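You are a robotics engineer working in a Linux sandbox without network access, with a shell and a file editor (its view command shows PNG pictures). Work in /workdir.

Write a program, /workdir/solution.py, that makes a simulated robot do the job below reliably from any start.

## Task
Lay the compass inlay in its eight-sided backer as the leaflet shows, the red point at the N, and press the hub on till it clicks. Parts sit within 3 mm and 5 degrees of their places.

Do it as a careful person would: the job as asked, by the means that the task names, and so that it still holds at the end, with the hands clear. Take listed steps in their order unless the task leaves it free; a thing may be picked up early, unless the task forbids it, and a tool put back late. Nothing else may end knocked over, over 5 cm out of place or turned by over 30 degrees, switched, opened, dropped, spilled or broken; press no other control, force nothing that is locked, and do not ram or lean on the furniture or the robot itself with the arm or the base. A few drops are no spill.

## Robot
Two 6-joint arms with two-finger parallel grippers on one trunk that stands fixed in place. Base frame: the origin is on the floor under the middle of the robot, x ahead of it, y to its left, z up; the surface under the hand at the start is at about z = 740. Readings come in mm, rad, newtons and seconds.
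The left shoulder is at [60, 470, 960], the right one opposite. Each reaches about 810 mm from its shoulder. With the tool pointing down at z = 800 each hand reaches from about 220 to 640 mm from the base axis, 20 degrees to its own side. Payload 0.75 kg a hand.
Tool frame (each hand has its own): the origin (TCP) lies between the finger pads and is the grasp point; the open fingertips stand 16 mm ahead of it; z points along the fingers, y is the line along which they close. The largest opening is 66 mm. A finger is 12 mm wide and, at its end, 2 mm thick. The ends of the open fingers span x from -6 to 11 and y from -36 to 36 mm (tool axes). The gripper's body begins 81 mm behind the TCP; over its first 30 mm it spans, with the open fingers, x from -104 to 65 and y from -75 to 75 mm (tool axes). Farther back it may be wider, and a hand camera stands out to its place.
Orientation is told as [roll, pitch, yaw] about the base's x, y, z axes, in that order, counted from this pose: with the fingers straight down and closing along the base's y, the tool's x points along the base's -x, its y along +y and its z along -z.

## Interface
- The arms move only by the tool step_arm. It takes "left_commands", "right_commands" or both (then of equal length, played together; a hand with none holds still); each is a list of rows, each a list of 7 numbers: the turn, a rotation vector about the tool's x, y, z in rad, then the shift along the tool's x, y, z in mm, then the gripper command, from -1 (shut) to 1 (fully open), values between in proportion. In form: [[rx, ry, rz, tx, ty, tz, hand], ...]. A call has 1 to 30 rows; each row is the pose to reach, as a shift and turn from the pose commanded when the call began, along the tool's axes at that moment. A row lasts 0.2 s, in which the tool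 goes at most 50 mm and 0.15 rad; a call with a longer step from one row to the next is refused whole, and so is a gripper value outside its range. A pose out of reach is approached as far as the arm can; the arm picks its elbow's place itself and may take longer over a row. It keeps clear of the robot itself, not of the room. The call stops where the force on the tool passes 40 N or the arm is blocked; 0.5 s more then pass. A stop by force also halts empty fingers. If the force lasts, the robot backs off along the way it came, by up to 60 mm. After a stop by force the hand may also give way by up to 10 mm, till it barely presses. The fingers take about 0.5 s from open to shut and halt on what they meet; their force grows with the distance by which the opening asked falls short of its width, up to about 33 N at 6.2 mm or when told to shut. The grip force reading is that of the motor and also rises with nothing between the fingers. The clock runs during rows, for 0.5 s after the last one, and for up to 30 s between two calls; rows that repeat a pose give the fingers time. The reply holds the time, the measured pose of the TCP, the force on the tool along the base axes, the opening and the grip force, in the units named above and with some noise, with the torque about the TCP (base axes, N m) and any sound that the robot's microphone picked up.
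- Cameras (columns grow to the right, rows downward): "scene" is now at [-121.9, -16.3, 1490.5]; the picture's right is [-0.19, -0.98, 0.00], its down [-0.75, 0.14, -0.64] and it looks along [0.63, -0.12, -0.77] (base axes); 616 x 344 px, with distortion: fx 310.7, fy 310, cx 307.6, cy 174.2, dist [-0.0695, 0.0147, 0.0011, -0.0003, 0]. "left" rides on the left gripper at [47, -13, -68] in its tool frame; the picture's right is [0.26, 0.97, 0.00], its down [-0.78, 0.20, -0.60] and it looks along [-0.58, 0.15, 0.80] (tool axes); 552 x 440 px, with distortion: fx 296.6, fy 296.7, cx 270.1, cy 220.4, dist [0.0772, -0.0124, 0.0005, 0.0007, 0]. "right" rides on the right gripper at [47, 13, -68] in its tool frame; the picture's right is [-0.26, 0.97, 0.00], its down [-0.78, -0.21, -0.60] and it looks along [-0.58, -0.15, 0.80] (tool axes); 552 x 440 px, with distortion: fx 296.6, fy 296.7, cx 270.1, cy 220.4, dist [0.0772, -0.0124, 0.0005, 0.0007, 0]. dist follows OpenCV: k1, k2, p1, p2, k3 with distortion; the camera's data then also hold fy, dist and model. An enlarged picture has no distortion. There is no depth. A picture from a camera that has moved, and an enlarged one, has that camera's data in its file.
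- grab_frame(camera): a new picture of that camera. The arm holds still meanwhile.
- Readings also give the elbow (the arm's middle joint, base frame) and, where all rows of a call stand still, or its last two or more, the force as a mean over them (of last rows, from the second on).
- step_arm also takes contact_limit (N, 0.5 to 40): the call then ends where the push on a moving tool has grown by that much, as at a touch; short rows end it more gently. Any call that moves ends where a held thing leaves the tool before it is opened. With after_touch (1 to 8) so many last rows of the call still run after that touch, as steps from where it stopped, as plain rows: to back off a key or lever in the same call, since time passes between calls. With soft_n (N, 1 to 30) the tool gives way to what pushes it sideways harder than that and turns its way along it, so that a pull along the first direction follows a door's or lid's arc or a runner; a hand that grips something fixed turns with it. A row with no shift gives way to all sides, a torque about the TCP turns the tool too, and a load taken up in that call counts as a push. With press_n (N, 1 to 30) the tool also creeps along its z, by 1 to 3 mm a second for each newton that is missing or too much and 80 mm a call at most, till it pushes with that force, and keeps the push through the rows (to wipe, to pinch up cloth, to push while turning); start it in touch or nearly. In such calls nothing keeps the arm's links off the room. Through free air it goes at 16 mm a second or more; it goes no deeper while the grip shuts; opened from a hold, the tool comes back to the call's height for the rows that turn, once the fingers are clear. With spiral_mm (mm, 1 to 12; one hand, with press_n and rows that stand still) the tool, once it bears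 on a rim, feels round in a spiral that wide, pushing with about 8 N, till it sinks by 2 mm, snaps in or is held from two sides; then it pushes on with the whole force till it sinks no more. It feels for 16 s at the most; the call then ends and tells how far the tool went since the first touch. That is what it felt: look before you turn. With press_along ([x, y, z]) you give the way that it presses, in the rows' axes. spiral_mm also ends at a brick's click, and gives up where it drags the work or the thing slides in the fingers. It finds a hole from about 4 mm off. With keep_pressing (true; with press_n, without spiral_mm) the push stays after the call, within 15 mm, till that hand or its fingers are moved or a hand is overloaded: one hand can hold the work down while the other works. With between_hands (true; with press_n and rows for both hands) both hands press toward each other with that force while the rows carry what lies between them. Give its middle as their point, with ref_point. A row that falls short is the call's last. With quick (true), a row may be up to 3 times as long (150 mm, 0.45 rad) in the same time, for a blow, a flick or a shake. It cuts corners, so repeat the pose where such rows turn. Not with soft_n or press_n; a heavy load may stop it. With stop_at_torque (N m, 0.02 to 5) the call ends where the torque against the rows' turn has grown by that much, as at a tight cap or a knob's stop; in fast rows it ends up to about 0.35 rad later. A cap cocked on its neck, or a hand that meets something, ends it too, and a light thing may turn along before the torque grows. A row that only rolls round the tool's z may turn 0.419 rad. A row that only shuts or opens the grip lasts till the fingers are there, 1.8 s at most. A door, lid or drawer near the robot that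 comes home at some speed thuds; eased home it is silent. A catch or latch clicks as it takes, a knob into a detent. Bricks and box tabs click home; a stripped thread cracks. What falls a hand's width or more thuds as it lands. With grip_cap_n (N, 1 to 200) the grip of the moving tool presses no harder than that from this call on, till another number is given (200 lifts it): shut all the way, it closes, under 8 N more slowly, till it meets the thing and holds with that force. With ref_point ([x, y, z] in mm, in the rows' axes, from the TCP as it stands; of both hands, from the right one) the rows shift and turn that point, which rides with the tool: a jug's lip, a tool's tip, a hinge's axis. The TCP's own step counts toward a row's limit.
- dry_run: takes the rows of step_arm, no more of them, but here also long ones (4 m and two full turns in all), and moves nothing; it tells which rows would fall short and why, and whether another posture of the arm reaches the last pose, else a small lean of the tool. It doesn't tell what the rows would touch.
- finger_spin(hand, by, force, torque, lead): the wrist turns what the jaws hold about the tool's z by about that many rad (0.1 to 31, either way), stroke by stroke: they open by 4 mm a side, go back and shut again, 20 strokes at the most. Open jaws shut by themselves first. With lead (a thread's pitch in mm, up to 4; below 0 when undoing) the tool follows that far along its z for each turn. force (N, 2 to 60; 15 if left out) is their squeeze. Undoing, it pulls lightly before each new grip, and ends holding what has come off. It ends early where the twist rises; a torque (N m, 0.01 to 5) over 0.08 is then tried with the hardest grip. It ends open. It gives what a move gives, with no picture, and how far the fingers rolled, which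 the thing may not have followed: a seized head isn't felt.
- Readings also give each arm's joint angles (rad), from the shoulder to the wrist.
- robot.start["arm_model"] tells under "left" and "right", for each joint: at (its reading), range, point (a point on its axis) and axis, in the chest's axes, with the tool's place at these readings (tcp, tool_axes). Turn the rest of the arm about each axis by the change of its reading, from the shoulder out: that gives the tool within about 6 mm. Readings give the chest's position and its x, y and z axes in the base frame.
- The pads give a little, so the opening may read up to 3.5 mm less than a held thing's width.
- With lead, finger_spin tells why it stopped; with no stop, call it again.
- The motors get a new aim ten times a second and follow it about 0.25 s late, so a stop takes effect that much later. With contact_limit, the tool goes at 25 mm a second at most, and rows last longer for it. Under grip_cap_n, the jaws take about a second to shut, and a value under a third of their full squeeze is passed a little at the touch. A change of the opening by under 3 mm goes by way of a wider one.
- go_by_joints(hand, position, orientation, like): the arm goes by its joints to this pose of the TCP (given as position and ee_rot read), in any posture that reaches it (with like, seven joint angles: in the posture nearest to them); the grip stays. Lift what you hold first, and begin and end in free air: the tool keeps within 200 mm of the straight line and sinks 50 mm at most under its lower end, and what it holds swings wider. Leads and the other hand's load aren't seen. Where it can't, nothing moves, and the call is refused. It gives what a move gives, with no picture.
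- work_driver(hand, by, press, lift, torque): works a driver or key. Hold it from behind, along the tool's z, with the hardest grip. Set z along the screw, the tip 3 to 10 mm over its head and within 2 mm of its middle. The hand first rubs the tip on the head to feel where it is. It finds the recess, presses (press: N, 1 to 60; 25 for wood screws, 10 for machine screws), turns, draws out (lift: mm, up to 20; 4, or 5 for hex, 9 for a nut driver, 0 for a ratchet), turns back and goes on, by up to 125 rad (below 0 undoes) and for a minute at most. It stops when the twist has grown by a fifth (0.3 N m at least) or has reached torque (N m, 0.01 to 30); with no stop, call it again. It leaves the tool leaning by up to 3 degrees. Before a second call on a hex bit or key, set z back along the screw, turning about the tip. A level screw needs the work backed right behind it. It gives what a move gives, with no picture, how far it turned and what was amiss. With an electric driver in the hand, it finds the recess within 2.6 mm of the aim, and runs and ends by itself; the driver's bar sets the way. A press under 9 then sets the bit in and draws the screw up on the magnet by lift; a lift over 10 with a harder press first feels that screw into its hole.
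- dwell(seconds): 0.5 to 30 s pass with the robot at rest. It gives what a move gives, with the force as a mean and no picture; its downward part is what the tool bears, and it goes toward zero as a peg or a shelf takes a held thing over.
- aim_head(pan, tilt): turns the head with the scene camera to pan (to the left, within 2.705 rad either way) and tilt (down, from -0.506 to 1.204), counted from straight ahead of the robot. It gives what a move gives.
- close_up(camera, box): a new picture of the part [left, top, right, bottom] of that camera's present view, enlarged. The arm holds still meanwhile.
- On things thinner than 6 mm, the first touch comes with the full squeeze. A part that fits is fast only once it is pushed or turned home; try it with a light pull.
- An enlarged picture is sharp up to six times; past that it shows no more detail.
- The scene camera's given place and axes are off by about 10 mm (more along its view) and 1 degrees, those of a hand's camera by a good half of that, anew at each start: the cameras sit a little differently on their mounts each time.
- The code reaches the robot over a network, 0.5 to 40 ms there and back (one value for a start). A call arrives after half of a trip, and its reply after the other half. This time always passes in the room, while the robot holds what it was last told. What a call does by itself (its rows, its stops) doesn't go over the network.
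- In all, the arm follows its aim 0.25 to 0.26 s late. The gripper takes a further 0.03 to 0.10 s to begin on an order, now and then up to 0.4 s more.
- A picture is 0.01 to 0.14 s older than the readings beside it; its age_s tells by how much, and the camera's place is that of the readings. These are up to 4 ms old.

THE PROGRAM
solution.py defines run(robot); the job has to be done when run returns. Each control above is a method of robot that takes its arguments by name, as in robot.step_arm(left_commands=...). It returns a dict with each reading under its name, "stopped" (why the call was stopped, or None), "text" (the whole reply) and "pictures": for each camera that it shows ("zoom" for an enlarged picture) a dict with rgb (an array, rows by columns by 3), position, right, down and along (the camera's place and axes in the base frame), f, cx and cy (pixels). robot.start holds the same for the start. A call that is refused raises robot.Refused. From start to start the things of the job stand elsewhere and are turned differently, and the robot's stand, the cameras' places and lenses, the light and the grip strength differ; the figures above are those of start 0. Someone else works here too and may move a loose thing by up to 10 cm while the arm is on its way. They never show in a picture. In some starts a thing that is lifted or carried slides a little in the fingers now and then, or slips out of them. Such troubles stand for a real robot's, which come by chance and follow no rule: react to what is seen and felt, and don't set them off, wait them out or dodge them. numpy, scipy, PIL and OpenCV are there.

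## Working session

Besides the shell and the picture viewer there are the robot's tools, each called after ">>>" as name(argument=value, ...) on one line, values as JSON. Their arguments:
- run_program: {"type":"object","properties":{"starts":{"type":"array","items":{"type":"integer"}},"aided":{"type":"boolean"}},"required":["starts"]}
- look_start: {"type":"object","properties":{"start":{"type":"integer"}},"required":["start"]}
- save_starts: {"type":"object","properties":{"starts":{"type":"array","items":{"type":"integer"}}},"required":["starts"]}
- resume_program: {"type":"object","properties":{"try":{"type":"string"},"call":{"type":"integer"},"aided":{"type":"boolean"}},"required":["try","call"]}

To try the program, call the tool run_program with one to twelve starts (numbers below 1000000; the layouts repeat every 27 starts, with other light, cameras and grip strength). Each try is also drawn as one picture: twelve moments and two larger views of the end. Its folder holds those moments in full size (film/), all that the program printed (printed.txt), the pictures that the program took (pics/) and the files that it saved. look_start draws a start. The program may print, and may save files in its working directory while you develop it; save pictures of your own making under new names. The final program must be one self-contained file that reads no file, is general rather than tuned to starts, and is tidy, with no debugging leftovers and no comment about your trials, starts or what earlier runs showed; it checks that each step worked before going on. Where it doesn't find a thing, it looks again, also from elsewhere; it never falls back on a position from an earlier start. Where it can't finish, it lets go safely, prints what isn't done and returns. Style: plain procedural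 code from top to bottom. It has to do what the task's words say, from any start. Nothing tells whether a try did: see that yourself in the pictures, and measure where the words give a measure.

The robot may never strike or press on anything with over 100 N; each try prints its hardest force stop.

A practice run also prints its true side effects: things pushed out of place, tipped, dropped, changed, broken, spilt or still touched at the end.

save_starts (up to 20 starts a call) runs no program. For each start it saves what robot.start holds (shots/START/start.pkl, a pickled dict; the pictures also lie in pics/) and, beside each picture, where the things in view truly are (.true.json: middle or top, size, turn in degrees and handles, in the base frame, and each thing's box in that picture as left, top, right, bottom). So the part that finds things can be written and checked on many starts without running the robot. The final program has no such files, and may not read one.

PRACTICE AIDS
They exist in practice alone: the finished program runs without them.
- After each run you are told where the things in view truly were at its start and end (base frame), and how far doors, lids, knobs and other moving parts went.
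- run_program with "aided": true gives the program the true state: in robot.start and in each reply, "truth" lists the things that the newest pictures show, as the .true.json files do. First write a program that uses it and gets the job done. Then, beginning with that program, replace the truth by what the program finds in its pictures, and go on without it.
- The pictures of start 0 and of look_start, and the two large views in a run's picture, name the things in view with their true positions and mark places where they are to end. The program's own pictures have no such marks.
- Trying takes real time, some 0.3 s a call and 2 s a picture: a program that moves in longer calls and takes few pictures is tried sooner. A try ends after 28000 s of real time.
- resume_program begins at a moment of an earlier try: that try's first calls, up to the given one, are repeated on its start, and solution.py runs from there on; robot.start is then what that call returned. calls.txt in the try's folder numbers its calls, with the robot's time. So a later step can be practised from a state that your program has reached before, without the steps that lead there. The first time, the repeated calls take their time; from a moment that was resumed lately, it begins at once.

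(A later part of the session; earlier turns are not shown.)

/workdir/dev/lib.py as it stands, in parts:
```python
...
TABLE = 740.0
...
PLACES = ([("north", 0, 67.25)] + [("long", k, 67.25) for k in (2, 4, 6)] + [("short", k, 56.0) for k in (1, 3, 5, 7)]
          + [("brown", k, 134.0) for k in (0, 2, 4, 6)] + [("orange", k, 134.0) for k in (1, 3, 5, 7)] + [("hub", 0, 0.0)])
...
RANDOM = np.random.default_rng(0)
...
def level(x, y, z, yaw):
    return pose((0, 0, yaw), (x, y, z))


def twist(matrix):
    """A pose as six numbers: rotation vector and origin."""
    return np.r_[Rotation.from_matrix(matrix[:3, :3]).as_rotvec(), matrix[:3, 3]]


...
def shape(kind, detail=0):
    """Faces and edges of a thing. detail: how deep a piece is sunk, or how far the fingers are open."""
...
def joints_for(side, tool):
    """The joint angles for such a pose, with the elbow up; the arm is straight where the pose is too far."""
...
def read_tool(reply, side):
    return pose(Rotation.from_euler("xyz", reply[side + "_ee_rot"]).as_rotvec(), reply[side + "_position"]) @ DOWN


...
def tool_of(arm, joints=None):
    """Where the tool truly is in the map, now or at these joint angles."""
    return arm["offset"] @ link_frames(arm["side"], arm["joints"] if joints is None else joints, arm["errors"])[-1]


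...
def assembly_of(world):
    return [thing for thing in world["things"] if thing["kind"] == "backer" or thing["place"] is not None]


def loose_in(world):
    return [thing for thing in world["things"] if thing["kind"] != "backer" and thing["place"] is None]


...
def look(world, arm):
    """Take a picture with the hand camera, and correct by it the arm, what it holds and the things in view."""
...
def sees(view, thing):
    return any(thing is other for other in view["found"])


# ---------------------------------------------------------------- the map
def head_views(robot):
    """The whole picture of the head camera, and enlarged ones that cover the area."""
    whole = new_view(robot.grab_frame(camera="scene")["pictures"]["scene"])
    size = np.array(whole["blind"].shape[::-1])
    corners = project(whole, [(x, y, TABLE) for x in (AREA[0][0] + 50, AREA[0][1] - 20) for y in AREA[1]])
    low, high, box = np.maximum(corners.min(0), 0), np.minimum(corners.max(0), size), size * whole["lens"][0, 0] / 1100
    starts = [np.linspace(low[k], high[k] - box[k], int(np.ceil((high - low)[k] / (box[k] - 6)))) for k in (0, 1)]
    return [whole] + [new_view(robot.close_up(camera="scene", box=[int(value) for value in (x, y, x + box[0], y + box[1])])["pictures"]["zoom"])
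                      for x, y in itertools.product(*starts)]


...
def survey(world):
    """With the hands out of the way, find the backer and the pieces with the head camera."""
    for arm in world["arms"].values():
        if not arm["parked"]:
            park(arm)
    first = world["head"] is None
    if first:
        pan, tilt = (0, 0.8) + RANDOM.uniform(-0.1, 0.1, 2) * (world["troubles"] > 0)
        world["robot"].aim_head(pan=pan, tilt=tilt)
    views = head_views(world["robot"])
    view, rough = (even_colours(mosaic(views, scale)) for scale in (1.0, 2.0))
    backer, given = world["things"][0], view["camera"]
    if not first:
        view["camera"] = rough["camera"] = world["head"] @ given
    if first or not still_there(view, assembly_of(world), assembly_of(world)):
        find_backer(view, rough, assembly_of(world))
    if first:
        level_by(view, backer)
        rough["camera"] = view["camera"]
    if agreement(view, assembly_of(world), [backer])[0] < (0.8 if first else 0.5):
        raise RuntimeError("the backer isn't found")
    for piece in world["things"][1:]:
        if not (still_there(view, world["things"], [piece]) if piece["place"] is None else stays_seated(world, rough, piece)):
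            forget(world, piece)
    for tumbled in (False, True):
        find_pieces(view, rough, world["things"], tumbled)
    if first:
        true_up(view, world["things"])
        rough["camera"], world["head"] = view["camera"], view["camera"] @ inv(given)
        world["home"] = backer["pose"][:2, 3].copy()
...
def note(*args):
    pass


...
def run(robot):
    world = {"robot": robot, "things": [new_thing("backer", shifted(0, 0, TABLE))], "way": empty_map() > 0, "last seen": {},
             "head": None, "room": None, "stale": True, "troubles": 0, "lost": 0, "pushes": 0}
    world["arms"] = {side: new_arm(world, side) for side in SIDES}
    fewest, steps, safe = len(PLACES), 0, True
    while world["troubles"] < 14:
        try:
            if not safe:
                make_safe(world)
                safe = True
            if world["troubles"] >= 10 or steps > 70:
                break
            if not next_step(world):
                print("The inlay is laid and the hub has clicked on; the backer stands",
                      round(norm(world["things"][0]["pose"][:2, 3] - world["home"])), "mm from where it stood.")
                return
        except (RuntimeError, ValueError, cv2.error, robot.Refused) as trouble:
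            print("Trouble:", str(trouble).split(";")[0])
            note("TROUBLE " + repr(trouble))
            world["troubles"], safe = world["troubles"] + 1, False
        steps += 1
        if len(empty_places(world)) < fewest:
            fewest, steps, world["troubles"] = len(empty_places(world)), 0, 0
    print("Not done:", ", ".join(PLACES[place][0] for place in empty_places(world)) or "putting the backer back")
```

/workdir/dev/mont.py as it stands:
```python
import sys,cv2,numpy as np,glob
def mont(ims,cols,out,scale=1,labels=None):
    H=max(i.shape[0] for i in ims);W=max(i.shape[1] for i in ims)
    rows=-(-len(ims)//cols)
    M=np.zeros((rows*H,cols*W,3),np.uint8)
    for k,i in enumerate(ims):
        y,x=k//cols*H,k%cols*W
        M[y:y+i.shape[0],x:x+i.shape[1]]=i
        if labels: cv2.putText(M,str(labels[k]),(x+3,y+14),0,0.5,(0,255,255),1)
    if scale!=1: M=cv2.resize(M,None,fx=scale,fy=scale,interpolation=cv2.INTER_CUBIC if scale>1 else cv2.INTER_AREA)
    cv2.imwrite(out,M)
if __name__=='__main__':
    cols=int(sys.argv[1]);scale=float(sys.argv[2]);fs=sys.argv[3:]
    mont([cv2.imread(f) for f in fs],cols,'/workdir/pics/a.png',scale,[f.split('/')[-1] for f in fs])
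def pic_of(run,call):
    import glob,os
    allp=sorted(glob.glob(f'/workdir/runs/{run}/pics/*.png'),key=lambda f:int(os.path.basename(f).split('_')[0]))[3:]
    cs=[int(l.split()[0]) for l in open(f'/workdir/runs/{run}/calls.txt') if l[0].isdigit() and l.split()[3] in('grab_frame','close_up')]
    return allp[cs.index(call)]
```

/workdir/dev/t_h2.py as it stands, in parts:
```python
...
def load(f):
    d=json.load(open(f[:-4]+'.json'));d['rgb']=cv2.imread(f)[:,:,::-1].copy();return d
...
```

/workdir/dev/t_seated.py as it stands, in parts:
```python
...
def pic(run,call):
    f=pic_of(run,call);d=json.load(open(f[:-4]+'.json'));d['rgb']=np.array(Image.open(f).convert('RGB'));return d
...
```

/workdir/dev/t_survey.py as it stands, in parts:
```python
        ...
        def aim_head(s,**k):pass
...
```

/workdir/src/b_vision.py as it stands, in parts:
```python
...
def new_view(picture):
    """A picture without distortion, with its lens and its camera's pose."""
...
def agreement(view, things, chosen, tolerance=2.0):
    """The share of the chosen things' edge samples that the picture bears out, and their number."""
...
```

```bash
cd /workdir; grep -n -B14 -A8 "TROUBLE.*get down" runs/038_start67/log.txt runs/038_start27/log.txt | cut -d/ -f3- | cut -c9-210 | grep -v "route\|held \["
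```

```text
332-[510]   look l found 1  off [ 0.1 -0.   0. ] [-0.1 -0.  -0. ]
333-[510]   check 0.84 0.45 [0. 1.] [  0.8 335. ]
334-[510] == checkpoint 15 1248s
335-[510] pick r orange [ 664 -551    0  146] lean [-7. -6.] at [0.  0.  7.2] open 54.0
337-[515]   look r found 1  off [ 0.1 -0.  -0. ] [ 0.1  0.2 -0. ]
338-[516]   miss [ 0.5  1.4 -0.1]
339-[518] REPLY step_arm stopped in row 7 (right hand): the held thing left the tool; the commanded pose is now the measured one []
340-[518] !! TROUBLE RuntimeError('stopped in row 7 (right hand): the held thing left the tool; the commanded pose is now the measured one')
341-[533] survey 18 backer [375 175   0  -9] missing [] strays [] 1279s
342-[533] pick r orange [ 661 -551    0  142] lean [-0.  6.] at [0.  0.  7.8] open 54.0
344-[537]   look r found 1  off [-0.   0.1  0.1] [-1.5  0.   0. ]
345-[538]   miss [ -6.9   1.2 -23.5]
346:[538] !! TROUBLE RuntimeError("the fingers don't get down beside the orange piece")
347-[552] survey 18 backer [375 175   0  -9] missing [] strays [] 1301s
348-[552] pick r orange [ 661 -551    0  142] lean [7. 6.] at [0.  0.  7.2] open 54.0
350-[556]   look r found 1  off [0.  0.  0.1] [-0.9  0.3 -0.3]
351-[557]   miss [-0.6  0.9 -0.8]
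352-[559]   w 31.8 of 31.8
354-[560]   look r found 0  off [0. 0. 0.] [-0. -0. -0.] held True w 31.8 chg [ 0.1  0.1 -0.2  0.4  1.9 -1.1]

287-[474] survey 18 backer [396 194   0  -1] missing [] strays [] 1134s
288-[474] pick r orange [ 341 -398    0  -69] lean [-0. -0.] at [0.  0.  9.6] open 54.0
290-[477]   look r found 2  off [-0.  -0.2 -0. ] [ 0.2  0.2 -0.3]
291-[478]   miss [ 1.6 -0.1  0.3]
292-[480]   w 30.9 of 31.8
294-[481]   look r found 1  off [ 0.  -0.1  0.1] [-0.1  0.1  0.2] held True w 30.9 chg [-0.1 -0.  -0.  -0.1  1.5 -0.7]
295-[481]   put [306. -84.] -67.5 0.0
296-[483]   miss [-0.   2.   0.2]
297-[485] pick l orange [306 -86   0 -67] lean [-0. -0.] at [0.  0.  9.6] open 54.0
298-[490]   look l found 3  off [ 0.3 -0.   0.2] [-0.5  0.2  0.3]
299-[491]   miss [-1.1  3.1 -9. ]
300-[492]   miss [-0.9  3.4 -5. ]
301:[492] !! TROUBLE RuntimeError("the fingers don't get down beside the orange piece")
302-[506] survey 18 backer [396 194   0  -1] missing [] strays [] 1186s
303-[506] pick r orange [305 -88   0 -67] lean [0. 0.] at [0.  0.  9.6] open 54.0
305-[509]   look r found 2  off [0.2 0.  0. ] [-0.4 -0.6 -0.4]
306-[510]   miss [-0.1  0.6  0.3]
307-[512]   w 30.6 of 31.8
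309-[513]   look r found 1  off [ 0.2 -0.   0. ] [ 0.1 -0.4  0.4] held True w 30.6 chg [-0.4 -0.   0.   0.1  8.6 -0.8]
```

```bash
cd /workdir; grep -E "^(489|49[0-3]) " runs/038_start27/calls.txt | cut -c1-250; grep -E "^(53[6-9]) " runs/038_start67/calls.txt | cut -c1-250; python3 -c "
import cv2,numpy as np
a=cv2.imread('runs/038_start67/dbg/0537.jpg');b=cv2.imread('runs/038_start67/dbg/0533_s.jpg');c=cv2.imread('runs/038_start27/dbg/0490.jpg')
b=cv2.resize(b,(int(b.shape[1]*440/b.shape[0]),440))
cv2.imwrite('pics/a.png',np.hstack([a,b,c]))"
```

```text
489 1261.3 s step_arm
490 1261.3 s grab_frame
491 1263.9 s step_arm
492 1265.1 s step_arm
493 1266.0 s step_arm
536 1443.8 s step_arm
537 1443.8 s grab_frame
538 1446.0 s step_arm
539 1446.9 s step_arm
```

View /workdir/pics/a.png

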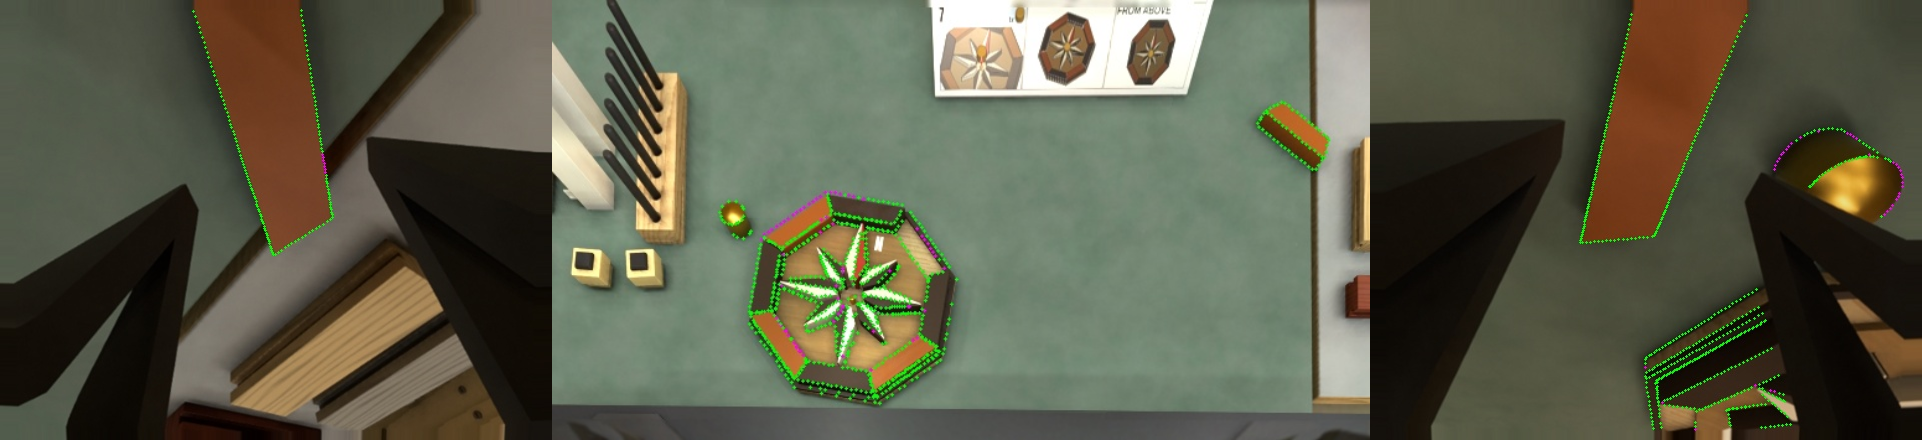

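View /workdir/runs/038_start39/film.png

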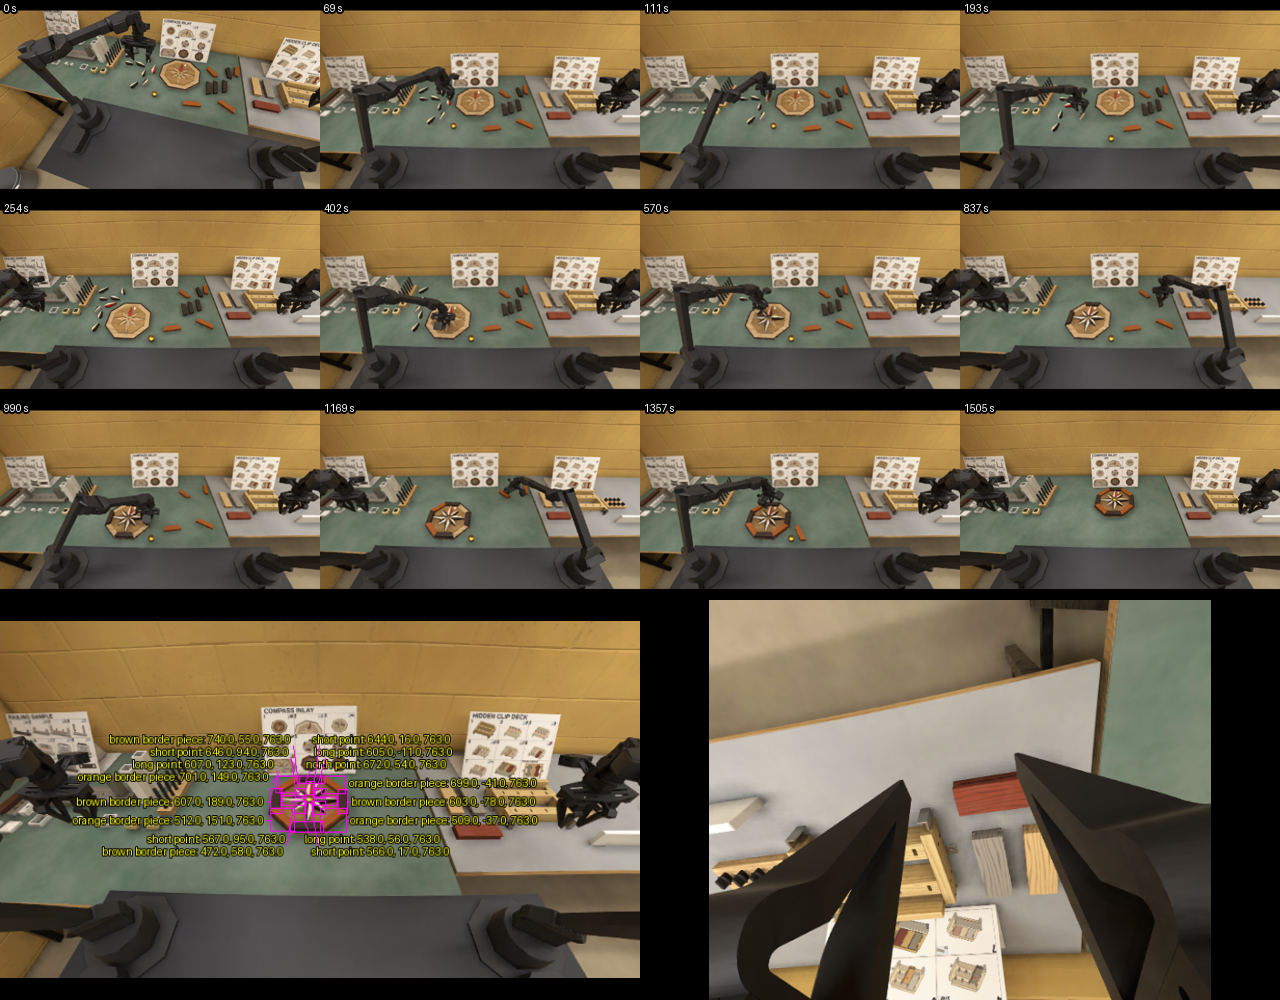

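```bash
cd /workdir; grep -n "note" src/*.py | cut -c1-150; cat dev/mk.sh; cat dev/stat.py | head -30
```

```text
src/c_arm.py:176:    note("route", len(routes), enough, [r[0] for r in routes]) if len(routes) > 1 or enough < 10 else None
src/e_hand.py:81:    note("held", [fit[0] for fit in fits])
src/g_handling.py:155:    note("miss", miss)
src/g_handling.py:158:        note("miss", miss_of(arm, target))
src/g_handling.py:182:    note("put", spot[:2, 3], np.degrees(yaw_of(spot)), spot is arm["taken from"])
src/g_handling.py:186:    note("miss", miss_of(arm, target))
src/h_job.py:52:    note("drawn", arm["width"], miss_of(arm, target), way)
src/h_job.py:55:    note("force")
src/h_job.py:81:        note("force")
src/h_job.py:83:    note("pushed", miss_of(arm, target), way)
src/h_job.py:122:        note("over", arm, world, place)
src/h_job.py:124:        note("in", arm, world, place)
src/h_job.py:131:def note(*args):
src/h_job.py:142:            note("in", arm, world, place)
src/h_job.py:148:    """Look from the side whether a piece is down in its place; note it as seated if so, else where it lies."""
src/h_job.py:159:    note("check", rise.max(), rise.min(), group["moved"][3:5], share)
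src/h_job.py:275:            note("TROUBLE " + repr(trouble))
cd /workdir/src && cat [a-y]_*.py > ../dev/lib.py
if [ -n "$1" ]; then cat ../dev/lib.py ../dev/tail.py ../dev/$1.py > ../solution.py; fi
import sys,re,glob,numpy as np
np.set_printoptions(suppress=True,precision=1,linewidth=200)
O=[];I=[];C=[];M=[];H=[];R=[]
for f in sorted(glob.glob(f'/workdir/runs/{sys.argv[1]}_start*/log.txt')):
    kind=None;n=0
    for l in open(f):
        num=lambda t:np.array([float(x) for x in re.findall(r'-?\d+\.?\d*(?:e-?\d+)?',t)])
        b=l.split(']',1)[1] if l.startswith('[') else ''
        if b.startswith(' pick'): kind=b.split()[2];n=0
        if b.startswith('   over'): O.append(num(b)[:6]);n+=1;last=num(b)[:6]
        if b.startswith('   over') and n>1: R.append((f.split('/')[-2],l.split(']')[0][1:],kind))
        if b.startswith('   in'): I.append(num(b)[:9])
        if b.startswith('   check'): C.append(np.r_[num(b)[:6]])
        if b.startswith('   miss'): M.append(num(b))
        if b.startswith('   held'): H.append((num(b).max(),len(num(b)),kind,f.split('/')[-2],l.split(']')[0][1:]))
for n,A in (('over',O),('in',I),('check',C),('miss',M)):
    A=np.array(A);print(n,len(A),'\n  mean',A.mean(0),'sd',A.std(0),'\n  min',A.min(0),'max',A.max(0))
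print('retries',R);print('held',len(H),sorted(h for h in H if h[2]!='hub')[:6])
```

```bash
cd /workdir; python3 - <<'E'
import sys;sys.path.insert(0,'dev');from sub import *
sub('f_world.py',('''    if first:
        pan, tilt = (0, 0.8) + RANDOM.uniform(-0.1, 0.1, 2) * (world["troubles"] > 0)
        world["robot"].aim_head(pan=pan, tilt=tilt)
''',''),('''(0.8 if first else 0.5):
''','''(0.8 if first else 0.5):
        aim_head(world["robot"], 0.12)
'''),('''def head_views(robot):''','''def aim_head(robot, wander):
    """Turn the head to the table, off its middle by up to so much."""
    pan, tilt = (0, 0.8) + RANDOM.uniform(-wander, wander, 2)
    robot.aim_head(pan=float(pan), tilt=float(tilt))


def head_views(robot):'''))
sub('h_job.py',('''    fewest, steps, safe = len(PLACES), 0, True
''','''    aim_head(robot, 0)
    fewest, steps, safe = len(PLACES), 0, True
'''))
E
cat > dev/final.sh <<'E'
cd /workdir && sh dev/mk.sh && python3 - <<'P'
import re
s=open('dev/lib.py').read()
s=s.replace('def note(*args):\n    pass\n\n\n','')
s=re.sub(r'^ *note\(.*\n','',s,flags=re.M).rstrip()+'\n'
assert 'note(' not in s
compile(s,'s','exec');open('solution.py','w').write(s)
P
E
sh dev/mk.sh main0
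```

```text
(no output)
```

>>> run_program(starts=[37,41,42,43,45,46,58,60])

```text
start 37: the program ran to its end; ended at 1552 s after 632 calls; force stops 0; side effects: none; picture: runs/040_start37/film.png
truly, at the start (base frame, mm): north point middle [624.0, 265.0, 751.0], turned -87.0 degrees; long point middle [629.0, 330.0, 751.0], turned -93.0 degrees; long point middle [624.0, 395.0, 751.0], turned -87.0 degrees; long point middle [625.0, 545.0, 751.0], turned 111.0 degrees; short point middle [469.0, 249.0, 751.0], turned 119.0 degrees; short point middle [498.0, 325.0, 751.0], turned -88.0 degrees; short point middle [493.0, 385.0, 751.0], turned -92.0 degrees; short point middle [519.0, 482.0, 751.0], turned -163.0 degrees; brown border piece middle [503.0, -239.0, 751.0], turned 127.0 degrees; orange border piece middle [632.0, -229.0, 751.0], turned -1.0 degrees; brown border piece middle [675.0, -434.0, 751.0], turned -160.0 degrees; orange border piece middle [632.0, -361.0, 751.0], turned -1.0 degrees; brown border piece middle [367.0, -257.0, 751.0], turned 164.0 degrees; orange border piece middle [492.0, -341.0, 751.0], turned -4.0 degrees; brown border piece middle [632.0, -295.0, 751.0], turned 1.0 degrees; orange border piece middle [417.0, -402.0, 751.0], turned 11.0 degrees
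truly, at the end (base frame, mm): north point middle [625.0, 54.0, 763.0], turned -89.0 degrees; long point middle [491.0, 52.0, 763.0], turned 91.0 degrees; long point middle [557.0, 120.0, 763.0], turned 1.0 degrees; long point middle [560.0, -14.0, 763.0], turned -179.0 degrees; short point middle [598.0, 15.0, 763.0], turned -134.0 degrees; short point middle [597.0, 93.0, 763.0], turned -44.0 degrees; short point middle [518.0, 91.0, 763.0], turned 46.0 degrees; short point middle [520.0, 13.0, 763.0], turned 136.0 degrees; brown border piece middle [555.0, 187.0, 763.0], turned 1.0 degrees; orange border piece middle [650.0, 150.0, 763.0], turned -44.0 degrees; brown border piece middle [560.0, -81.0, 763.0], turned -179.0 degrees; orange border piece middle [656.0, -39.0, 763.0], turned -134.0 degrees; brown border piece middle [692.0, 57.0, 763.0], turned -89.0 degrees; orange border piece middle [462.0, 146.0, 763.0], turned 46.0 degrees; brown border piece middle [424.0, 51.0, 763.0], turned 91.0 degrees; orange border piece middle [465.0, -43.0, 763.0], turned 136.0 degrees
The inlay is laid and the hub has clicked on; the backer stands 5 mm from where it stood.

start 41: the program ran to its end; ended at 1456 s after 584 calls; force stops 0; side effects: none; picture: runs/040_start41/film.png
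truly, at the start (base frame, mm): north point middle [577.0, 207.0, 751.0], turned -90.0 degrees; long point middle [721.0, 247.0, 751.0], turned -83.0 degrees; long point middle [709.0, 363.0, 751.0], turned -106.0 degrees; long point middle [626.0, 498.0, 751.0], turned -124.0 degrees; short point middle [410.0, 230.0, 751.0], turned 156.0 degrees; short point middle [545.0, 256.0, 751.0], turned -84.0 degrees; short point middle [585.0, 350.0, 751.0], turned 41.0 degrees; short point middle [406.0, 421.0, 751.0], turned 56.0 degrees; brown border piece middle [321.0, 17.0, 751.0], turned 79.0 degrees; orange border piece middle [662.0, -280.0, 751.0], turned 176.0 degrees; brown border piece middle [362.0, -346.0, 751.0], turned 3.0 degrees; orange border piece middle [751.0, -421.0, 751.0], turned 5.0 degrees; brown border piece middle [398.0, -235.0, 751.0], turned 22.0 degrees; orange border piece middle [649.0, -217.0, 751.0], turned 7.0 degrees; brown border piece middle [584.0, -343.0, 751.0], turned -7.0 degrees; orange border piece middle [554.0, -417.0, 751.0], turned -13.0 degrees
truly, at the end (base frame, mm): north point middle [630.0, 8.0, 763.0], turned -90.0 degrees; long point middle [564.0, -58.0, 763.0], turned -180.0 degrees; long point middle [496.0, 8.0, 763.0], turned 90.0 degrees; long point middle [563.0, 76.0, 763.0], turned 0.0 degrees; short point middle [603.0, 48.0, 763.0], turned -45.0 degrees; short point middle [524.0, -31.0, 763.0], turned 135.0 degrees; short point middle [602.0, -30.0, 763.0], turned -135.0 degrees; short point middle [524.0, 48.0, 763.0], turned 45.0 degrees; brown border piece middle [697.0, 10.0, 763.0], turned -90.0 degrees; orange border piece middle [468.0, 103.0, 763.0], turned 45.0 degrees; brown border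 piece middle [430.0, 9.0, 763.0], turned 90.0 degrees; orange border piece middle [660.0, -85.0, 763.0], turned -135.0 degrees; brown border piece middle [562.0, 142.0, 763.0], turned 0.0 degrees; orange border piece middle [657.0, 104.0, 763.0], turned -45.0 degrees; brown border piece middle [563.0, -125.0, 763.0], turned -180.0 degrees; orange border piece middle [469.0, -86.0, 763.0], turned 135.0 degrees
The inlay is laid and the hub has clicked on; the backer stands 8 mm from where it stood.

start 42: the program ran to its end; ended at 1773 s after 730 calls; force stops 1, the hardest at 40 N; side effects: none; picture: runs/040_start42/film.png
truly, at the start (base frame, mm): north point middle [633.0, 211.0, 751.0], turned -114.0 degrees; long point middle [650.0, 286.0, 751.0], turned -97.0 degrees; long point middle [662.0, 347.0, 751.0], turned -85.0 degrees; long point middle [609.0, 509.0, 751.0], turned -97.0 degrees; short point middle [426.0, 222.0, 751.0], turned 103.0 degrees; short point middle [422.0, 278.0, 751.0], turned -85.0 degrees; short point middle [437.0, 351.0, 751.0], turned -69.0 degrees; short point middle [482.0, 442.0, 751.0], turned 65.0 degrees; brown border piece middle [301.0, -23.0, 751.0], turned -109.0 degrees; orange border piece middle [562.0, -277.0, 751.0], turned 10.0 degrees; brown border piece middle [399.0, -424.0, 751.0], turned 133.0 degrees; orange border piece middle [625.0, -415.0, 751.0], turned -13.0 degrees; brown border piece middle [441.0, -288.0, 751.0], turned -66.0 degrees; orange border piece middle [572.0, -201.0, 751.0], turned 7.0 degrees; brown border piece middle [648.0, -339.0, 751.0], turned 3.0 degrees; orange border piece middle [299.0, -169.0, 751.0], turned -105.0 degrees
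truly, at the end (base frame, mm): north point middle [629.0, 8.0, 763.0], turned -91.0 degrees; long point middle [563.0, -57.0, 763.0], turned 179.0 degrees; long point middle [495.0, 10.0, 763.0], turned 89.0 degrees; long point middle [563.0, 76.0, 763.0], turned -1.0 degrees; short point middle [601.0, -30.0, 763.0], turned -136.0 degrees; short point middle [603.0, 48.0, 763.0], turned -46.0 degrees; short point middle [524.0, 49.0, 763.0], turned 45.0 degrees; short point middle [523.0, -30.0, 763.0], turned 134.0 degrees; brown border piece middle [697.0, 9.0, 763.0], turned -91.0 degrees; orange border piece middle [467.0, -84.0, 763.0], turned 134.0 degrees; brown border piece middle [429.0, 11.0, 763.0], turned 89.0 degrees; orange border piece middle [658.0, -86.0, 763.0], turned -136.0 degrees; brown border piece middle [564.0, 143.0, 763.0], turned 0.0 degrees; orange border piece middle [469.0, 105.0, 763.0], turned 44.0 degrees; brown border piece middle [560.0, -125.0, 763.0], turned 179.0 degrees; orange border piece middle [657.0, 103.0, 763.0], turned -45.0 degrees
Trouble: the hub piece isn't where it was
Trouble: stopped in row 1 (left hand): the held thing left the tool
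Trouble: stopped in row 25 (left hand): the held thing left the tool
Trouble: stopped in row 1 (left hand): the held thing left the tool
Trouble: stopped in row 7 (right hand): the held thing left the tool
Trouble: stopped in row 1 (left hand): the force on the tool passed its limit at 40 N (the readings are from after the stop)
The inlay is laid and the hub has clicked on; the backer stands 9 mm from where it stood.

start 43: the program ran to its end; ended at 1556 s after 654 calls; force stops 0; side effects: none; picture: runs/040_start43/film.png
truly, at the start (base frame, mm): north point middle [670.0, 210.0, 751.0], turned 67.0 degrees; long point middle [639.0, 275.0, 751.0], turned -90.0 degrees; long point middle [598.0, 360.0, 751.0], turned -50.0 degrees; long point middle [738.0, 423.0, 751.0], turned -4.0 degrees; short point middle [539.0, 227.0, 751.0], turned -94.0 degrees; short point middle [433.0, 225.0, 751.0], turned -99.0 degrees; short point middle [376.0, 307.0, 751.0], turned -96.0 degrees; short point middle [441.0, 427.0, 751.0], turned 101.0 degrees; brown border piece middle [460.0, -217.0, 751.0], turned 7.0 degrees; orange border piece middle [666.0, -300.0, 751.0], turned 167.0 degrees; brown border piece middle [531.0, -322.0, 751.0], turned 99.0 degrees; orange border piece middle [625.0, -408.0, 751.0], turned 100.0 degrees; brown border piece middle [320.0, 39.0, 751.0], turned -121.0 degrees; orange border piece middle [610.0, -215.0, 751.0], turned 0.0 degrees; brown border piece middle [424.0, -472.0, 751.0], turned 12.0 degrees; orange border piece middle [358.0, -366.0, 751.0], turned -122.0 degrees
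truly, at the end (base frame, mm): north point middle [629.0, 9.0, 763.0], turned -88.0 degrees; long point middle [496.0, 5.0, 763.0], turned 92.0 degrees; long point middle [561.0, 74.0, 763.0], turned 2.0 degrees; long point middle [566.0, -59.0, 763.0], turned -178.0 degrees; short point middle [525.0, -34.0, 763.0], turned 137.0 degrees; short point middle [603.0, -30.0, 763.0], turned -133.0 degrees; short point middle [601.0, 48.0, 763.0], turned -43.0 degrees; short point middle [522.0, 45.0, 763.0], turned 47.0 degrees; brown border piece middle [558.0, 141.0, 763.0], turned 2.0 degrees; orange border piece middle [471.0, -90.0, 763.0], turned 137.0 degrees; brown border piece middle [429.0, 3.0, 763.0], turned 92.0 degrees; orange border piece middle [662.0, -83.0, 763.0], turned -133.0 degrees; brown border piece middle [697.0, 13.0, 763.0], turned -88.0 degrees; orange border piece middle [653.0, 105.0, 763.0], turned -43.0 degrees; brown border piece middle [566.0, -127.0, 763.0], turned -178.0 degrees; orange border piece middle [465.0, 99.0, 763.0], turned 47.0 degrees
Trouble: the short piece isn't where it was
Trouble: the brown piece isn't where it was
Trouble: the fingers don't get down at the backer's rim
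The inlay is laid and the hub has clicked on; the backer stands 7 mm from where it stood.

start 45: the program ran to its end; ended at 1489 s after 621 calls; force stops 0; side effects: none; picture: runs/040_start45/film.png
truly, at the start (base frame, mm): north point middle [671.0, 214.0, 751.0], turned -111.0 degrees; long point middle [616.0, 277.0, 751.0], turned -90.0 degrees; long point middle [641.0, 365.0, 751.0], turned 123.0 degrees; long point middle [599.0, 487.0, 751.0], turned -162.0 degrees; short point middle [481.0, 209.0, 751.0], turned -72.0 degrees; short point middle [351.0, 223.0, 751.0], turned -133.0 degrees; short point middle [358.0, 315.0, 751.0], turned 87.0 degrees; short point middle [485.0, 427.0, 751.0], turned -128.0 degrees; brown border piece middle [491.0, -205.0, 751.0], turned -6.0 degrees; orange border piece middle [710.0, -295.0, 751.0], turned 179.0 degrees; brown border piece middle [346.0, -121.0, 751.0], turned 101.0 degrees; orange border piece middle [788.0, -423.0, 751.0], turned -167.0 degrees; brown border piece middle [473.0, -319.0, 751.0], turned 8.0 degrees; orange border piece middle [659.0, -204.0, 751.0], turned -7.0 degrees; brown border piece middle [640.0, -382.0, 751.0], turned -3.0 degrees; orange border piece middle [502.0, -416.0, 751.0], turned 137.0 degrees
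truly, at the end (base frame, mm): north point middle [459.0, 174.0, 763.0], turned -90.0 degrees; long point middle [391.0, 242.0, 763.0], turned 1.0 degrees; long point middle [323.0, 174.0, 763.0], turned 89.0 degrees; long point middle [391.0, 107.0, 763.0], turned 180.0 degrees; short point middle [431.0, 135.0, 763.0], turned -135.0 degrees; short point middle [352.0, 213.0, 763.0], turned 45.0 degrees; short point middle [431.0, 214.0, 763.0], turned -45.0 degrees; short point middle [351.0, 134.0, 763.0], turned 135.0 degrees; brown border piece middle [389.0, 308.0, 763.0], turned 0.0 degrees; orange border piece middle [710.0, -295.0, 751.0], turned 179.0 degrees; brown border piece middle [525.0, 174.0, 763.0], turned -90.0 degrees; orange border piece middle [788.0, -423.0, 751.0], turned -167.0 degrees; brown border piece middle [257.0, 173.0, 763.0], turned 90.0 degrees; orange border piece middle [486.0, 269.0, 763.0], turned -45.0 degrees; brown border piece middle [391.0, 40.0, 763.0], turned 180.0 degrees; orange border piece middle [369.0, -40.0, 751.0], turned 180.0 degrees
Trouble: the orange piece isn't where it was
Trouble: the orange piece isn't where it was
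Trouble: the orange piece isn't where it was
Trouble: the orange piece isn't where it was
Trouble: the orange piece isn't where it was
Trouble: the orange piece isn't where it was
Trouble: the orange piece isn't where it was
Trouble: the orange piece isn't where it was
Trouble: the orange piece isn't where it was
Trouble: the orange piece isn't where it was
Not done: orange, orange, orange, hub

start 46: the program ran to its end; ended at 1688 s after 687 calls; force stops 0; side effects: none; picture: runs/040_start46/film.png
truly, at the start (base frame, mm): north point middle [640.0, 213.0, 751.0], turned -100.0 degrees; long point middle [652.0, 285.0, 751.0], turned -82.0 degrees; long point middle [588.0, 361.0, 751.0], turned -99.0 degrees; long point middle [648.0, 462.0, 751.0], turned -13.0 degrees; short point middle [519.0, 207.0, 751.0], turned -73.0 degrees; short point middle [449.0, 311.0, 751.0], turned -57.0 degrees; short point middle [338.0, 347.0, 751.0], turned -25.0 degrees; short point middle [485.0, 430.0, 751.0], turned -180.0 degrees; brown border piece middle [331.0, -240.0, 751.0], turned -103.0 degrees; orange border piece middle [652.0, -264.0, 751.0], turned 2.0 degrees; brown border piece middle [483.0, -341.0, 751.0], turned 6.0 degrees; orange border piece middle [661.0, -461.0, 751.0], turned -5.0 degrees; brown border piece middle [450.0, -244.0, 751.0], turned -128.0 degrees; orange border piece middle [623.0, -201.0, 751.0], turned 0.0 degrees; brown border piece middle [725.0, -376.0, 751.0], turned 157.0 degrees; orange border piece middle [439.0, -430.0, 751.0], turned -5.0 degrees
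truly, at the end (base frame, mm): north point middle [625.0, 5.0, 763.0], turned -89.0 degrees; long point middle [561.0, -62.0, 763.0], turned -179.0 degrees; long point middle [557.0, 72.0, 763.0], turned 1.0 degrees; long point middle [492.0, 3.0, 763.0], turned 91.0 degrees; short point middle [599.0, -34.0, 763.0], turned -134.0 degrees; short point middle [519.0, 43.0, 763.0], turned 46.0 degrees; short point middle [597.0, 44.0, 763.0], turned -44.0 degrees; short point middle [520.0, -36.0, 763.0], turned 136.0 degrees; brown border piece middle [693.0, 8.0, 763.0], turned -89.0 degrees; orange border piece middle [462.0, 97.0, 763.0], turned 46.0 degrees; brown border piece middle [425.0, 2.0, 763.0], turned 91.0 degrees; orange border piece middle [656.0, -88.0, 763.0], turned -134.0 degrees; brown border piece middle [555.0, 138.0, 763.0], turned 1.0 degrees; orange border piece middle [651.0, 101.0, 763.0], turned -44.0 degrees; brown border piece middle [561.0, -130.0, 763.0], turned -179.0 degrees; orange border piece middle [466.0, -92.0, 763.0], turned 136.0 degrees
Trouble: stopped in row 7 (left hand): the held thing left the tool
Trouble: stopped in row 17 (left hand): the held thing left the tool
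The inlay is laid and the hub has clicked on; the backer stands 5 mm from where it stood.

start 58: the program ran to its end; ended at 1513 s after 633 calls; force stops 0; side effects: none; picture: runs/040_start58/film.png
truly, at the start (base frame, mm): north point middle [646.0, 211.0, 751.0], turned -99.0 degrees; long point middle [645.0, 294.0, 751.0], turned -93.0 degrees; long point middle [759.0, 369.0, 751.0], turned -92.0 degrees; long point middle [580.0, 469.0, 751.0], turned 28.0 degrees; short point middle [495.0, 218.0, 751.0], turned -85.0 degrees; short point middle [517.0, 273.0, 751.0], turned -80.0 degrees; short point middle [478.0, 339.0, 751.0], turned -71.0 degrees; short point middle [373.0, 439.0, 751.0], turned -34.0 degrees; brown border piece middle [451.0, -223.0, 751.0], turned 165.0 degrees; orange border piece middle [629.0, -265.0, 751.0], turned 2.0 degrees; brown border piece middle [471.0, -297.0, 751.0], turned 3.0 degrees; orange border piece middle [579.0, -448.0, 751.0], turned 124.0 degrees; brown border piece middle [301.0, -374.0, 751.0], turned -37.0 degrees; orange border piece middle [639.0, -206.0, 751.0], turned -4.0 degrees; brown border piece middle [706.0, -340.0, 751.0], turned 5.0 degrees; orange border piece middle [301.0, -89.0, 751.0], turned -68.0 degrees
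truly, at the end (base frame, mm): north point middle [631.0, 8.0, 763.0], turned -90.0 degrees; long point middle [497.0, 7.0, 763.0], turned 90.0 degrees; long point middle [565.0, -59.0, 763.0], turned -180.0 degrees; long point middle [564.0, 75.0, 763.0], turned 0.0 degrees; short point middle [525.0, -32.0, 763.0], turned 135.0 degrees; short point middle [604.0, 47.0, 763.0], turned -45.0 degrees; short point middle [604.0, -31.0, 763.0], turned -135.0 degrees; short point middle [525.0, 47.0, 763.0], turned 45.0 degrees; brown border piece middle [698.0, 10.0, 763.0], turned -90.0 degrees; orange border piece middle [470.0, -86.0, 763.0], turned 135.0 degrees; brown border piece middle [563.0, 142.0, 763.0], turned 0.0 degrees; orange border piece middle [661.0, -85.0, 763.0], turned -135.0 degrees; brown border piece middle [431.0, 8.0, 763.0], turned 90.0 degrees; orange border piece middle [470.0, 102.0, 763.0], turned 45.0 degrees; brown border piece middle [564.0, -126.0, 763.0], turned -180.0 degrees; orange border piece middle [658.0, 103.0, 763.0], turned -45.0 degrees
Trouble: the brown piece isn't where it was
The inlay is laid and the hub has clicked on; the backer stands 8 mm from where it stood.

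start 60: the program ran to its end; ended at 1555 s after 614 calls; force stops 0; side effects: none; picture: runs/040_start60/film.png
truly, at the start (base frame, mm): north point middle [666.0, 197.0, 751.0], turned -91.0 degrees; long point middle [671.0, 253.0, 751.0], turned -89.0 degrees; long point middle [705.0, 368.0, 751.0], turned -155.0 degrees; long point middle [631.0, 519.0, 751.0], turned -88.0 degrees; short point middle [503.0, 209.0, 751.0], turned -119.0 degrees; short point middle [462.0, 286.0, 751.0], turned -78.0 degrees; short point middle [597.0, 333.0, 751.0], turned -86.0 degrees; short point middle [415.0, 450.0, 751.0], turned 156.0 degrees; brown border piece middle [318.0, -71.0, 751.0], turned -20.0 degrees; orange border piece middle [633.0, -285.0, 751.0], turned 171.0 degrees; brown border piece middle [466.0, -346.0, 751.0], turned 23.0 degrees; orange border piece middle [599.0, -449.0, 751.0], turned 100.0 degrees; brown border piece middle [384.0, -235.0, 751.0], turned -154.0 degrees; orange border piece middle [650.0, -213.0, 751.0], turned 4.0 degrees; brown border piece middle [623.0, -343.0, 751.0], turned 0.0 degrees; orange border piece middle [429.0, -471.0, 751.0], turned 28.0 degrees
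truly, at the end (base frame, mm): north point middle [624.0, 3.0, 763.0], turned -89.0 degrees; long point middle [490.0, 2.0, 763.0], turned 91.0 degrees; long point middle [559.0, -64.0, 763.0], turned -179.0 degrees; long point middle [557.0, 70.0, 763.0], turned 1.0 degrees; short point middle [519.0, -38.0, 763.0], turned 136.0 degrees; short point middle [518.0, 41.0, 763.0], turned 46.0 degrees; short point middle [597.0, -36.0, 763.0], turned -134.0 degrees; short point middle [597.0, 42.0, 763.0], turned -44.0 degrees; brown border piece middle [692.0, 5.0, 763.0], turned -89.0 degrees; orange border piece middle [462.0, 96.0, 763.0], turned 46.0 degrees; brown border piece middle [424.0, 1.0, 763.0], turned 90.0 degrees; orange border piece middle [655.0, -90.0, 763.0], turned -134.0 degrees; brown border piece middle [556.0, 136.0, 763.0], turned 1.0 degrees; orange border piece middle [650.0, 99.0, 763.0], turned -44.0 degrees; brown border piece middle [558.0, -132.0, 763.0], turned -179.0 degrees; orange border piece middle [464.0, -92.0, 763.0], turned 136.0 degrees
Trouble: the fingers missed the long piece
The inlay is laid and the hub has clicked on; the backer stands 5 mm from where it stood.
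```

```bash
cd /workdir; grep -v "held \[" runs/040_start45/log.txt | tail -62 | head -32 | cut -c1-180; ls runs/040_start45/dbg | tail -22 | tr '\n' ' '
```

```text
[431]   in [-0.1 -0.1 -0.3 -1.4 -1.3 -1.2] F [-4.4, 2.3, 4.9]
[435]   look l found 1  off [-0.3  0.1 -0. ] [ 0.   0.2 -0.3]
[435]   check 0.1 -0.88 [-0.  -0.4] [  1. 272.]
[435] == checkpoint 13 840s
[435] pick r orange [ 496 -404    0 -133] lean [0. 0.] at [0.  0.  9.6] open 54.0
[437]   route 8.0 20.0 [493.9 170.3 157.5  66.8 103.9 195.5 143.6   0. ]
[440]   look r found 1  off [0.1 0.2 0. ] [ 0.1  0.1 -0.7]
[441]   miss [ 0.8  0.  -0.2]
[443]   w 30.9 of 31.8
[444]   look r found 0  off [-0.1 -0.   0. ] [-0. -0. -0.] held True w 30.9 chg [-0.2 -0.   0.   0.1  0.1 -0.8]
[444]   put [362. -28.] -90.0 0.0
[446]   miss [ 0.4 -0.5  0.5]
[448] pick l orange [362 -27   0 -90] lean [ 0. -0.] at [ 0.   0.  11.6] open 54.0
[451]   route 2.0 20.0 [2.8 0. ]
[455]   look l found 2 stale off [-0.5 -0.3 -0.1] [ 1.2 -0.3  3.1]
[455] !! TROUBLE RuntimeError("the orange piece isn't where it was")
[468] survey 18 backer [383 186   0   0] missing [] strays [] 884s
[468] pick l orange [361 -28   0 -90] lean [0. 0.] at [ 0.   0.  11.6] open 54.0
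[468]   route 2.0 20.0 [3.3 0. ]
[472]   look l found 2 stale off [-0.3 -0.2 -0.1] [1.5 0.1 3.2]
[472] !! TROUBLE RuntimeError("the orange piece isn't where it was")
[486] survey 18 backer [383 186   0   0] missing [] strays [] 902s
[486] pick l orange [361 -28   0 -90] lean [0. 0.] at [ 0.   0.  11.6] open 54.0
[486]   route 2.0 20.0 [2.7 0. ]
[490]   look l found 2 stale off [-0.4 -0.3 -0.1] [1.3 0.3 2.8]
[490] !! TROUBLE RuntimeError("the orange piece isn't where it was")
[504] survey 18 backer [383 186   0   0] missing [] strays [] 923s
[504] pick l orange [361 -28   0 -90] lean [-0.  0.] at [ 0.   0.  11.6] open 54.0
[504]   route 2.0 20.0 [2.3 0. ]
[508]   look l found 2 stale off [-0.3 -0.3 -0. ] [1.  0.1 2.4]
[508] !! TROUBLE RuntimeError("the orange piece isn't where it was")
[522] survey 18 backer [383 186   0   0] missing [] strays [] 940s
0435.jpg 0440.jpg 0444.jpg 0455.jpg 0468_s.jpg 0472.jpg 0486_s.jpg 0490.jpg 0504_s.jpg 0508.jpg 0522_s.jpg 0526.jpg 0540_s.jpg 0544.jpg 0558_s.jpg 0562.jpg 0576_s.jpg 0580.jpg 0594_s.jpg 0598.jpg 0612_s.jpg 0616.jpg 
```

```bash
cd /workdir; python3 -c "
import cv2,numpy as np
a=cv2.imread('runs/040_start45/dbg/0455.jpg');b=cv2.imread('runs/040_start45/dbg/0472.jpg');c=cv2.imread('runs/040_start45/dbg/0616.jpg')
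cv2.imwrite('pics/a.png',np.hstack([a,b,c]))"
```

```text
(no output)
```

View /workdir/pics/a.png

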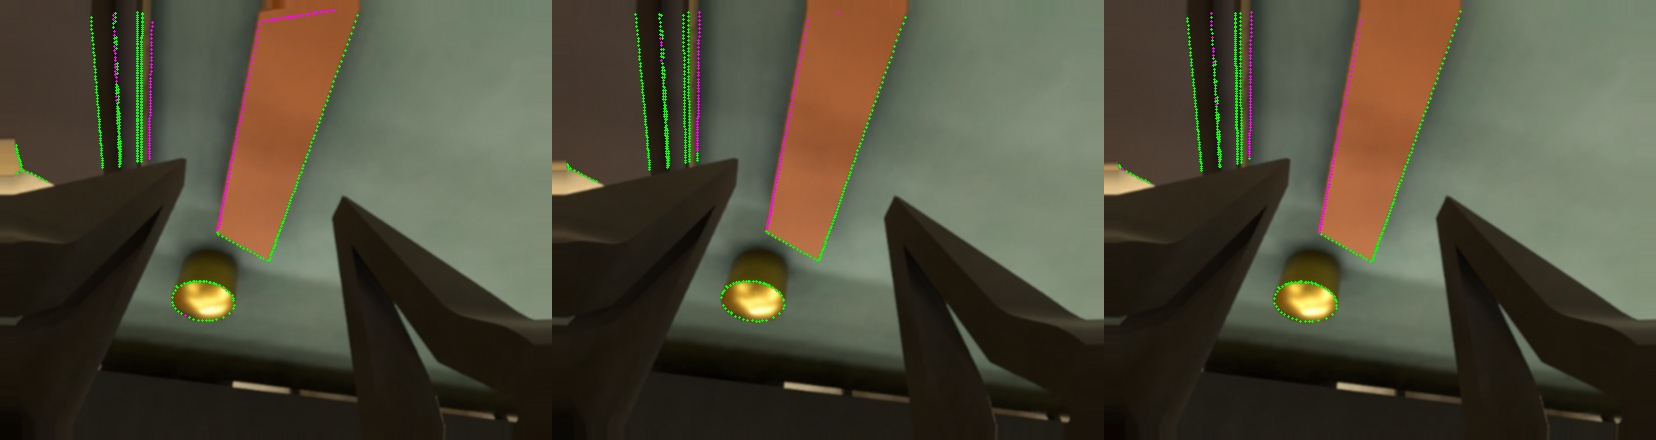

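```bash
cd /workdir; cat > dev/t_look.py <<'E'
from t_seated import *
st=pickle.load(open(f'/workdir/shots/1/start.pkl','rb'))
class Fake:
    def __init__(s,p): s.p=p
    def grab_frame(s,camera): return {'pictures':{camera:s.p}}
def setup(run,c,ck,side,width):
    n,w=pickle.load(open(f'runs/{run}/ck/{ck}.pkl','rb'))
    nominal=inv(read_tool(st,side))@new_view(st['pictures'][side])['camera']
    p=pic(run,c);w['robot']=Fake(p);arm=w['arms'][side];arm['world']=w
    arm['joints']=joints_for(side,new_view(p)['camera']@inv(nominal));arm['offset']=np.eye(4);arm['width']=width
    return w,arm
def off(arm):
    T=tool_of(arm);return np.r_[np.degrees(twist(arm['offset'])[:3]),(T-inv(arm['offset'])@T)[:3,3]]
if __name__=='__main__':
  for c in(455,472,616):
   for trial in range(3):
    w,arm=setup('040_start45',c,13,'left',54.)
    p=min(loose_in(w),key=lambda p:norm(p['pose'][:2,3]-(496,-404)));p['pose']=level(361,-28,TABLE,-np.pi/2);p['doubt']=3. if c==455 else 1.
    if trial==1: w['things']=[t for t in w['things'] if t['kind']!='hub']
    if trial==2: w['things'][0]['doubt']=3.
    T0=tool_of(arm);v=look(w,arm);print(c,trial,sees(v,p),(tool_of(arm)-T0)[:3,3],off(arm)[:3],p['pose'][:2,3],agreement(v,w['things'],[p]),agreement(v,w['things'],assembly_of(w)),len(arm['sightings']))
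E
python3 dev/t_look.py
```

```text
455 0 False [ 1.02 -0.02  3.82] [-0.53 -0.21  0.02] [360.12 -29.66] (np.float64(0.5495049504950495), 202) (np.float64(0.8610634648370498), 583) 63
455 1 True [ 0.14 -0.28  3.12] [-0.47 -0.26 -0.09] [360.02 -28.96] (np.float64(0.8152173913043478), 184) (np.float64(0.8552188552188552), 594) 63
455 2 False [1.19 0.27 3.82] [-0.47 -0.2  -0.03] [360.28 -29.3 ] (np.float64(0.5495049504950495), 202) (np.float64(0.8651877133105802), 586) 63
472 0 False [1.44 0.09 4.06] [-0.26 -0.19  0.04] [360.43 -29.32] (np.float64(0.5978260869565217), 184) (np.float64(0.8828522920203735), 589) 63
472 1 False [0.9  0.02 4.1 ] [-0.29 -0.23  0.01] [359.96 -29.43] (np.float64(0.5956284153005464), 183) (np.float64(0.8822525597269625), 586) 63
472 2 False [1.61 0.5  4.17] [-0.22 -0.18  0.03] [360.51 -28.9 ] (np.float64(0.5842105263157895), 190) (np.float64(0.8850771869639794), 583) 63
616 0 False [1.53 0.14 4.13] [-0.24 -0.23  0.  ] [360.39 -29.34] (np.float64(0.5989304812834224), 187) (np.float64(0.8868852459016393), 610) 63
616 1 False [0.97 0.13 4.06] [-0.39 -0.23  0.01] [359.88 -29.48] (np.float64(0.6054054054054054), 185) (np.float64(0.8611599297012302), 569) 63
616 2 False [1.65 0.6  4.19] [-0.27 -0.23  0.  ] [360.41 -28.92] (np.float64(0.5945945945945946), 185) (np.float64(0.8674911660777385), 566) 63
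```

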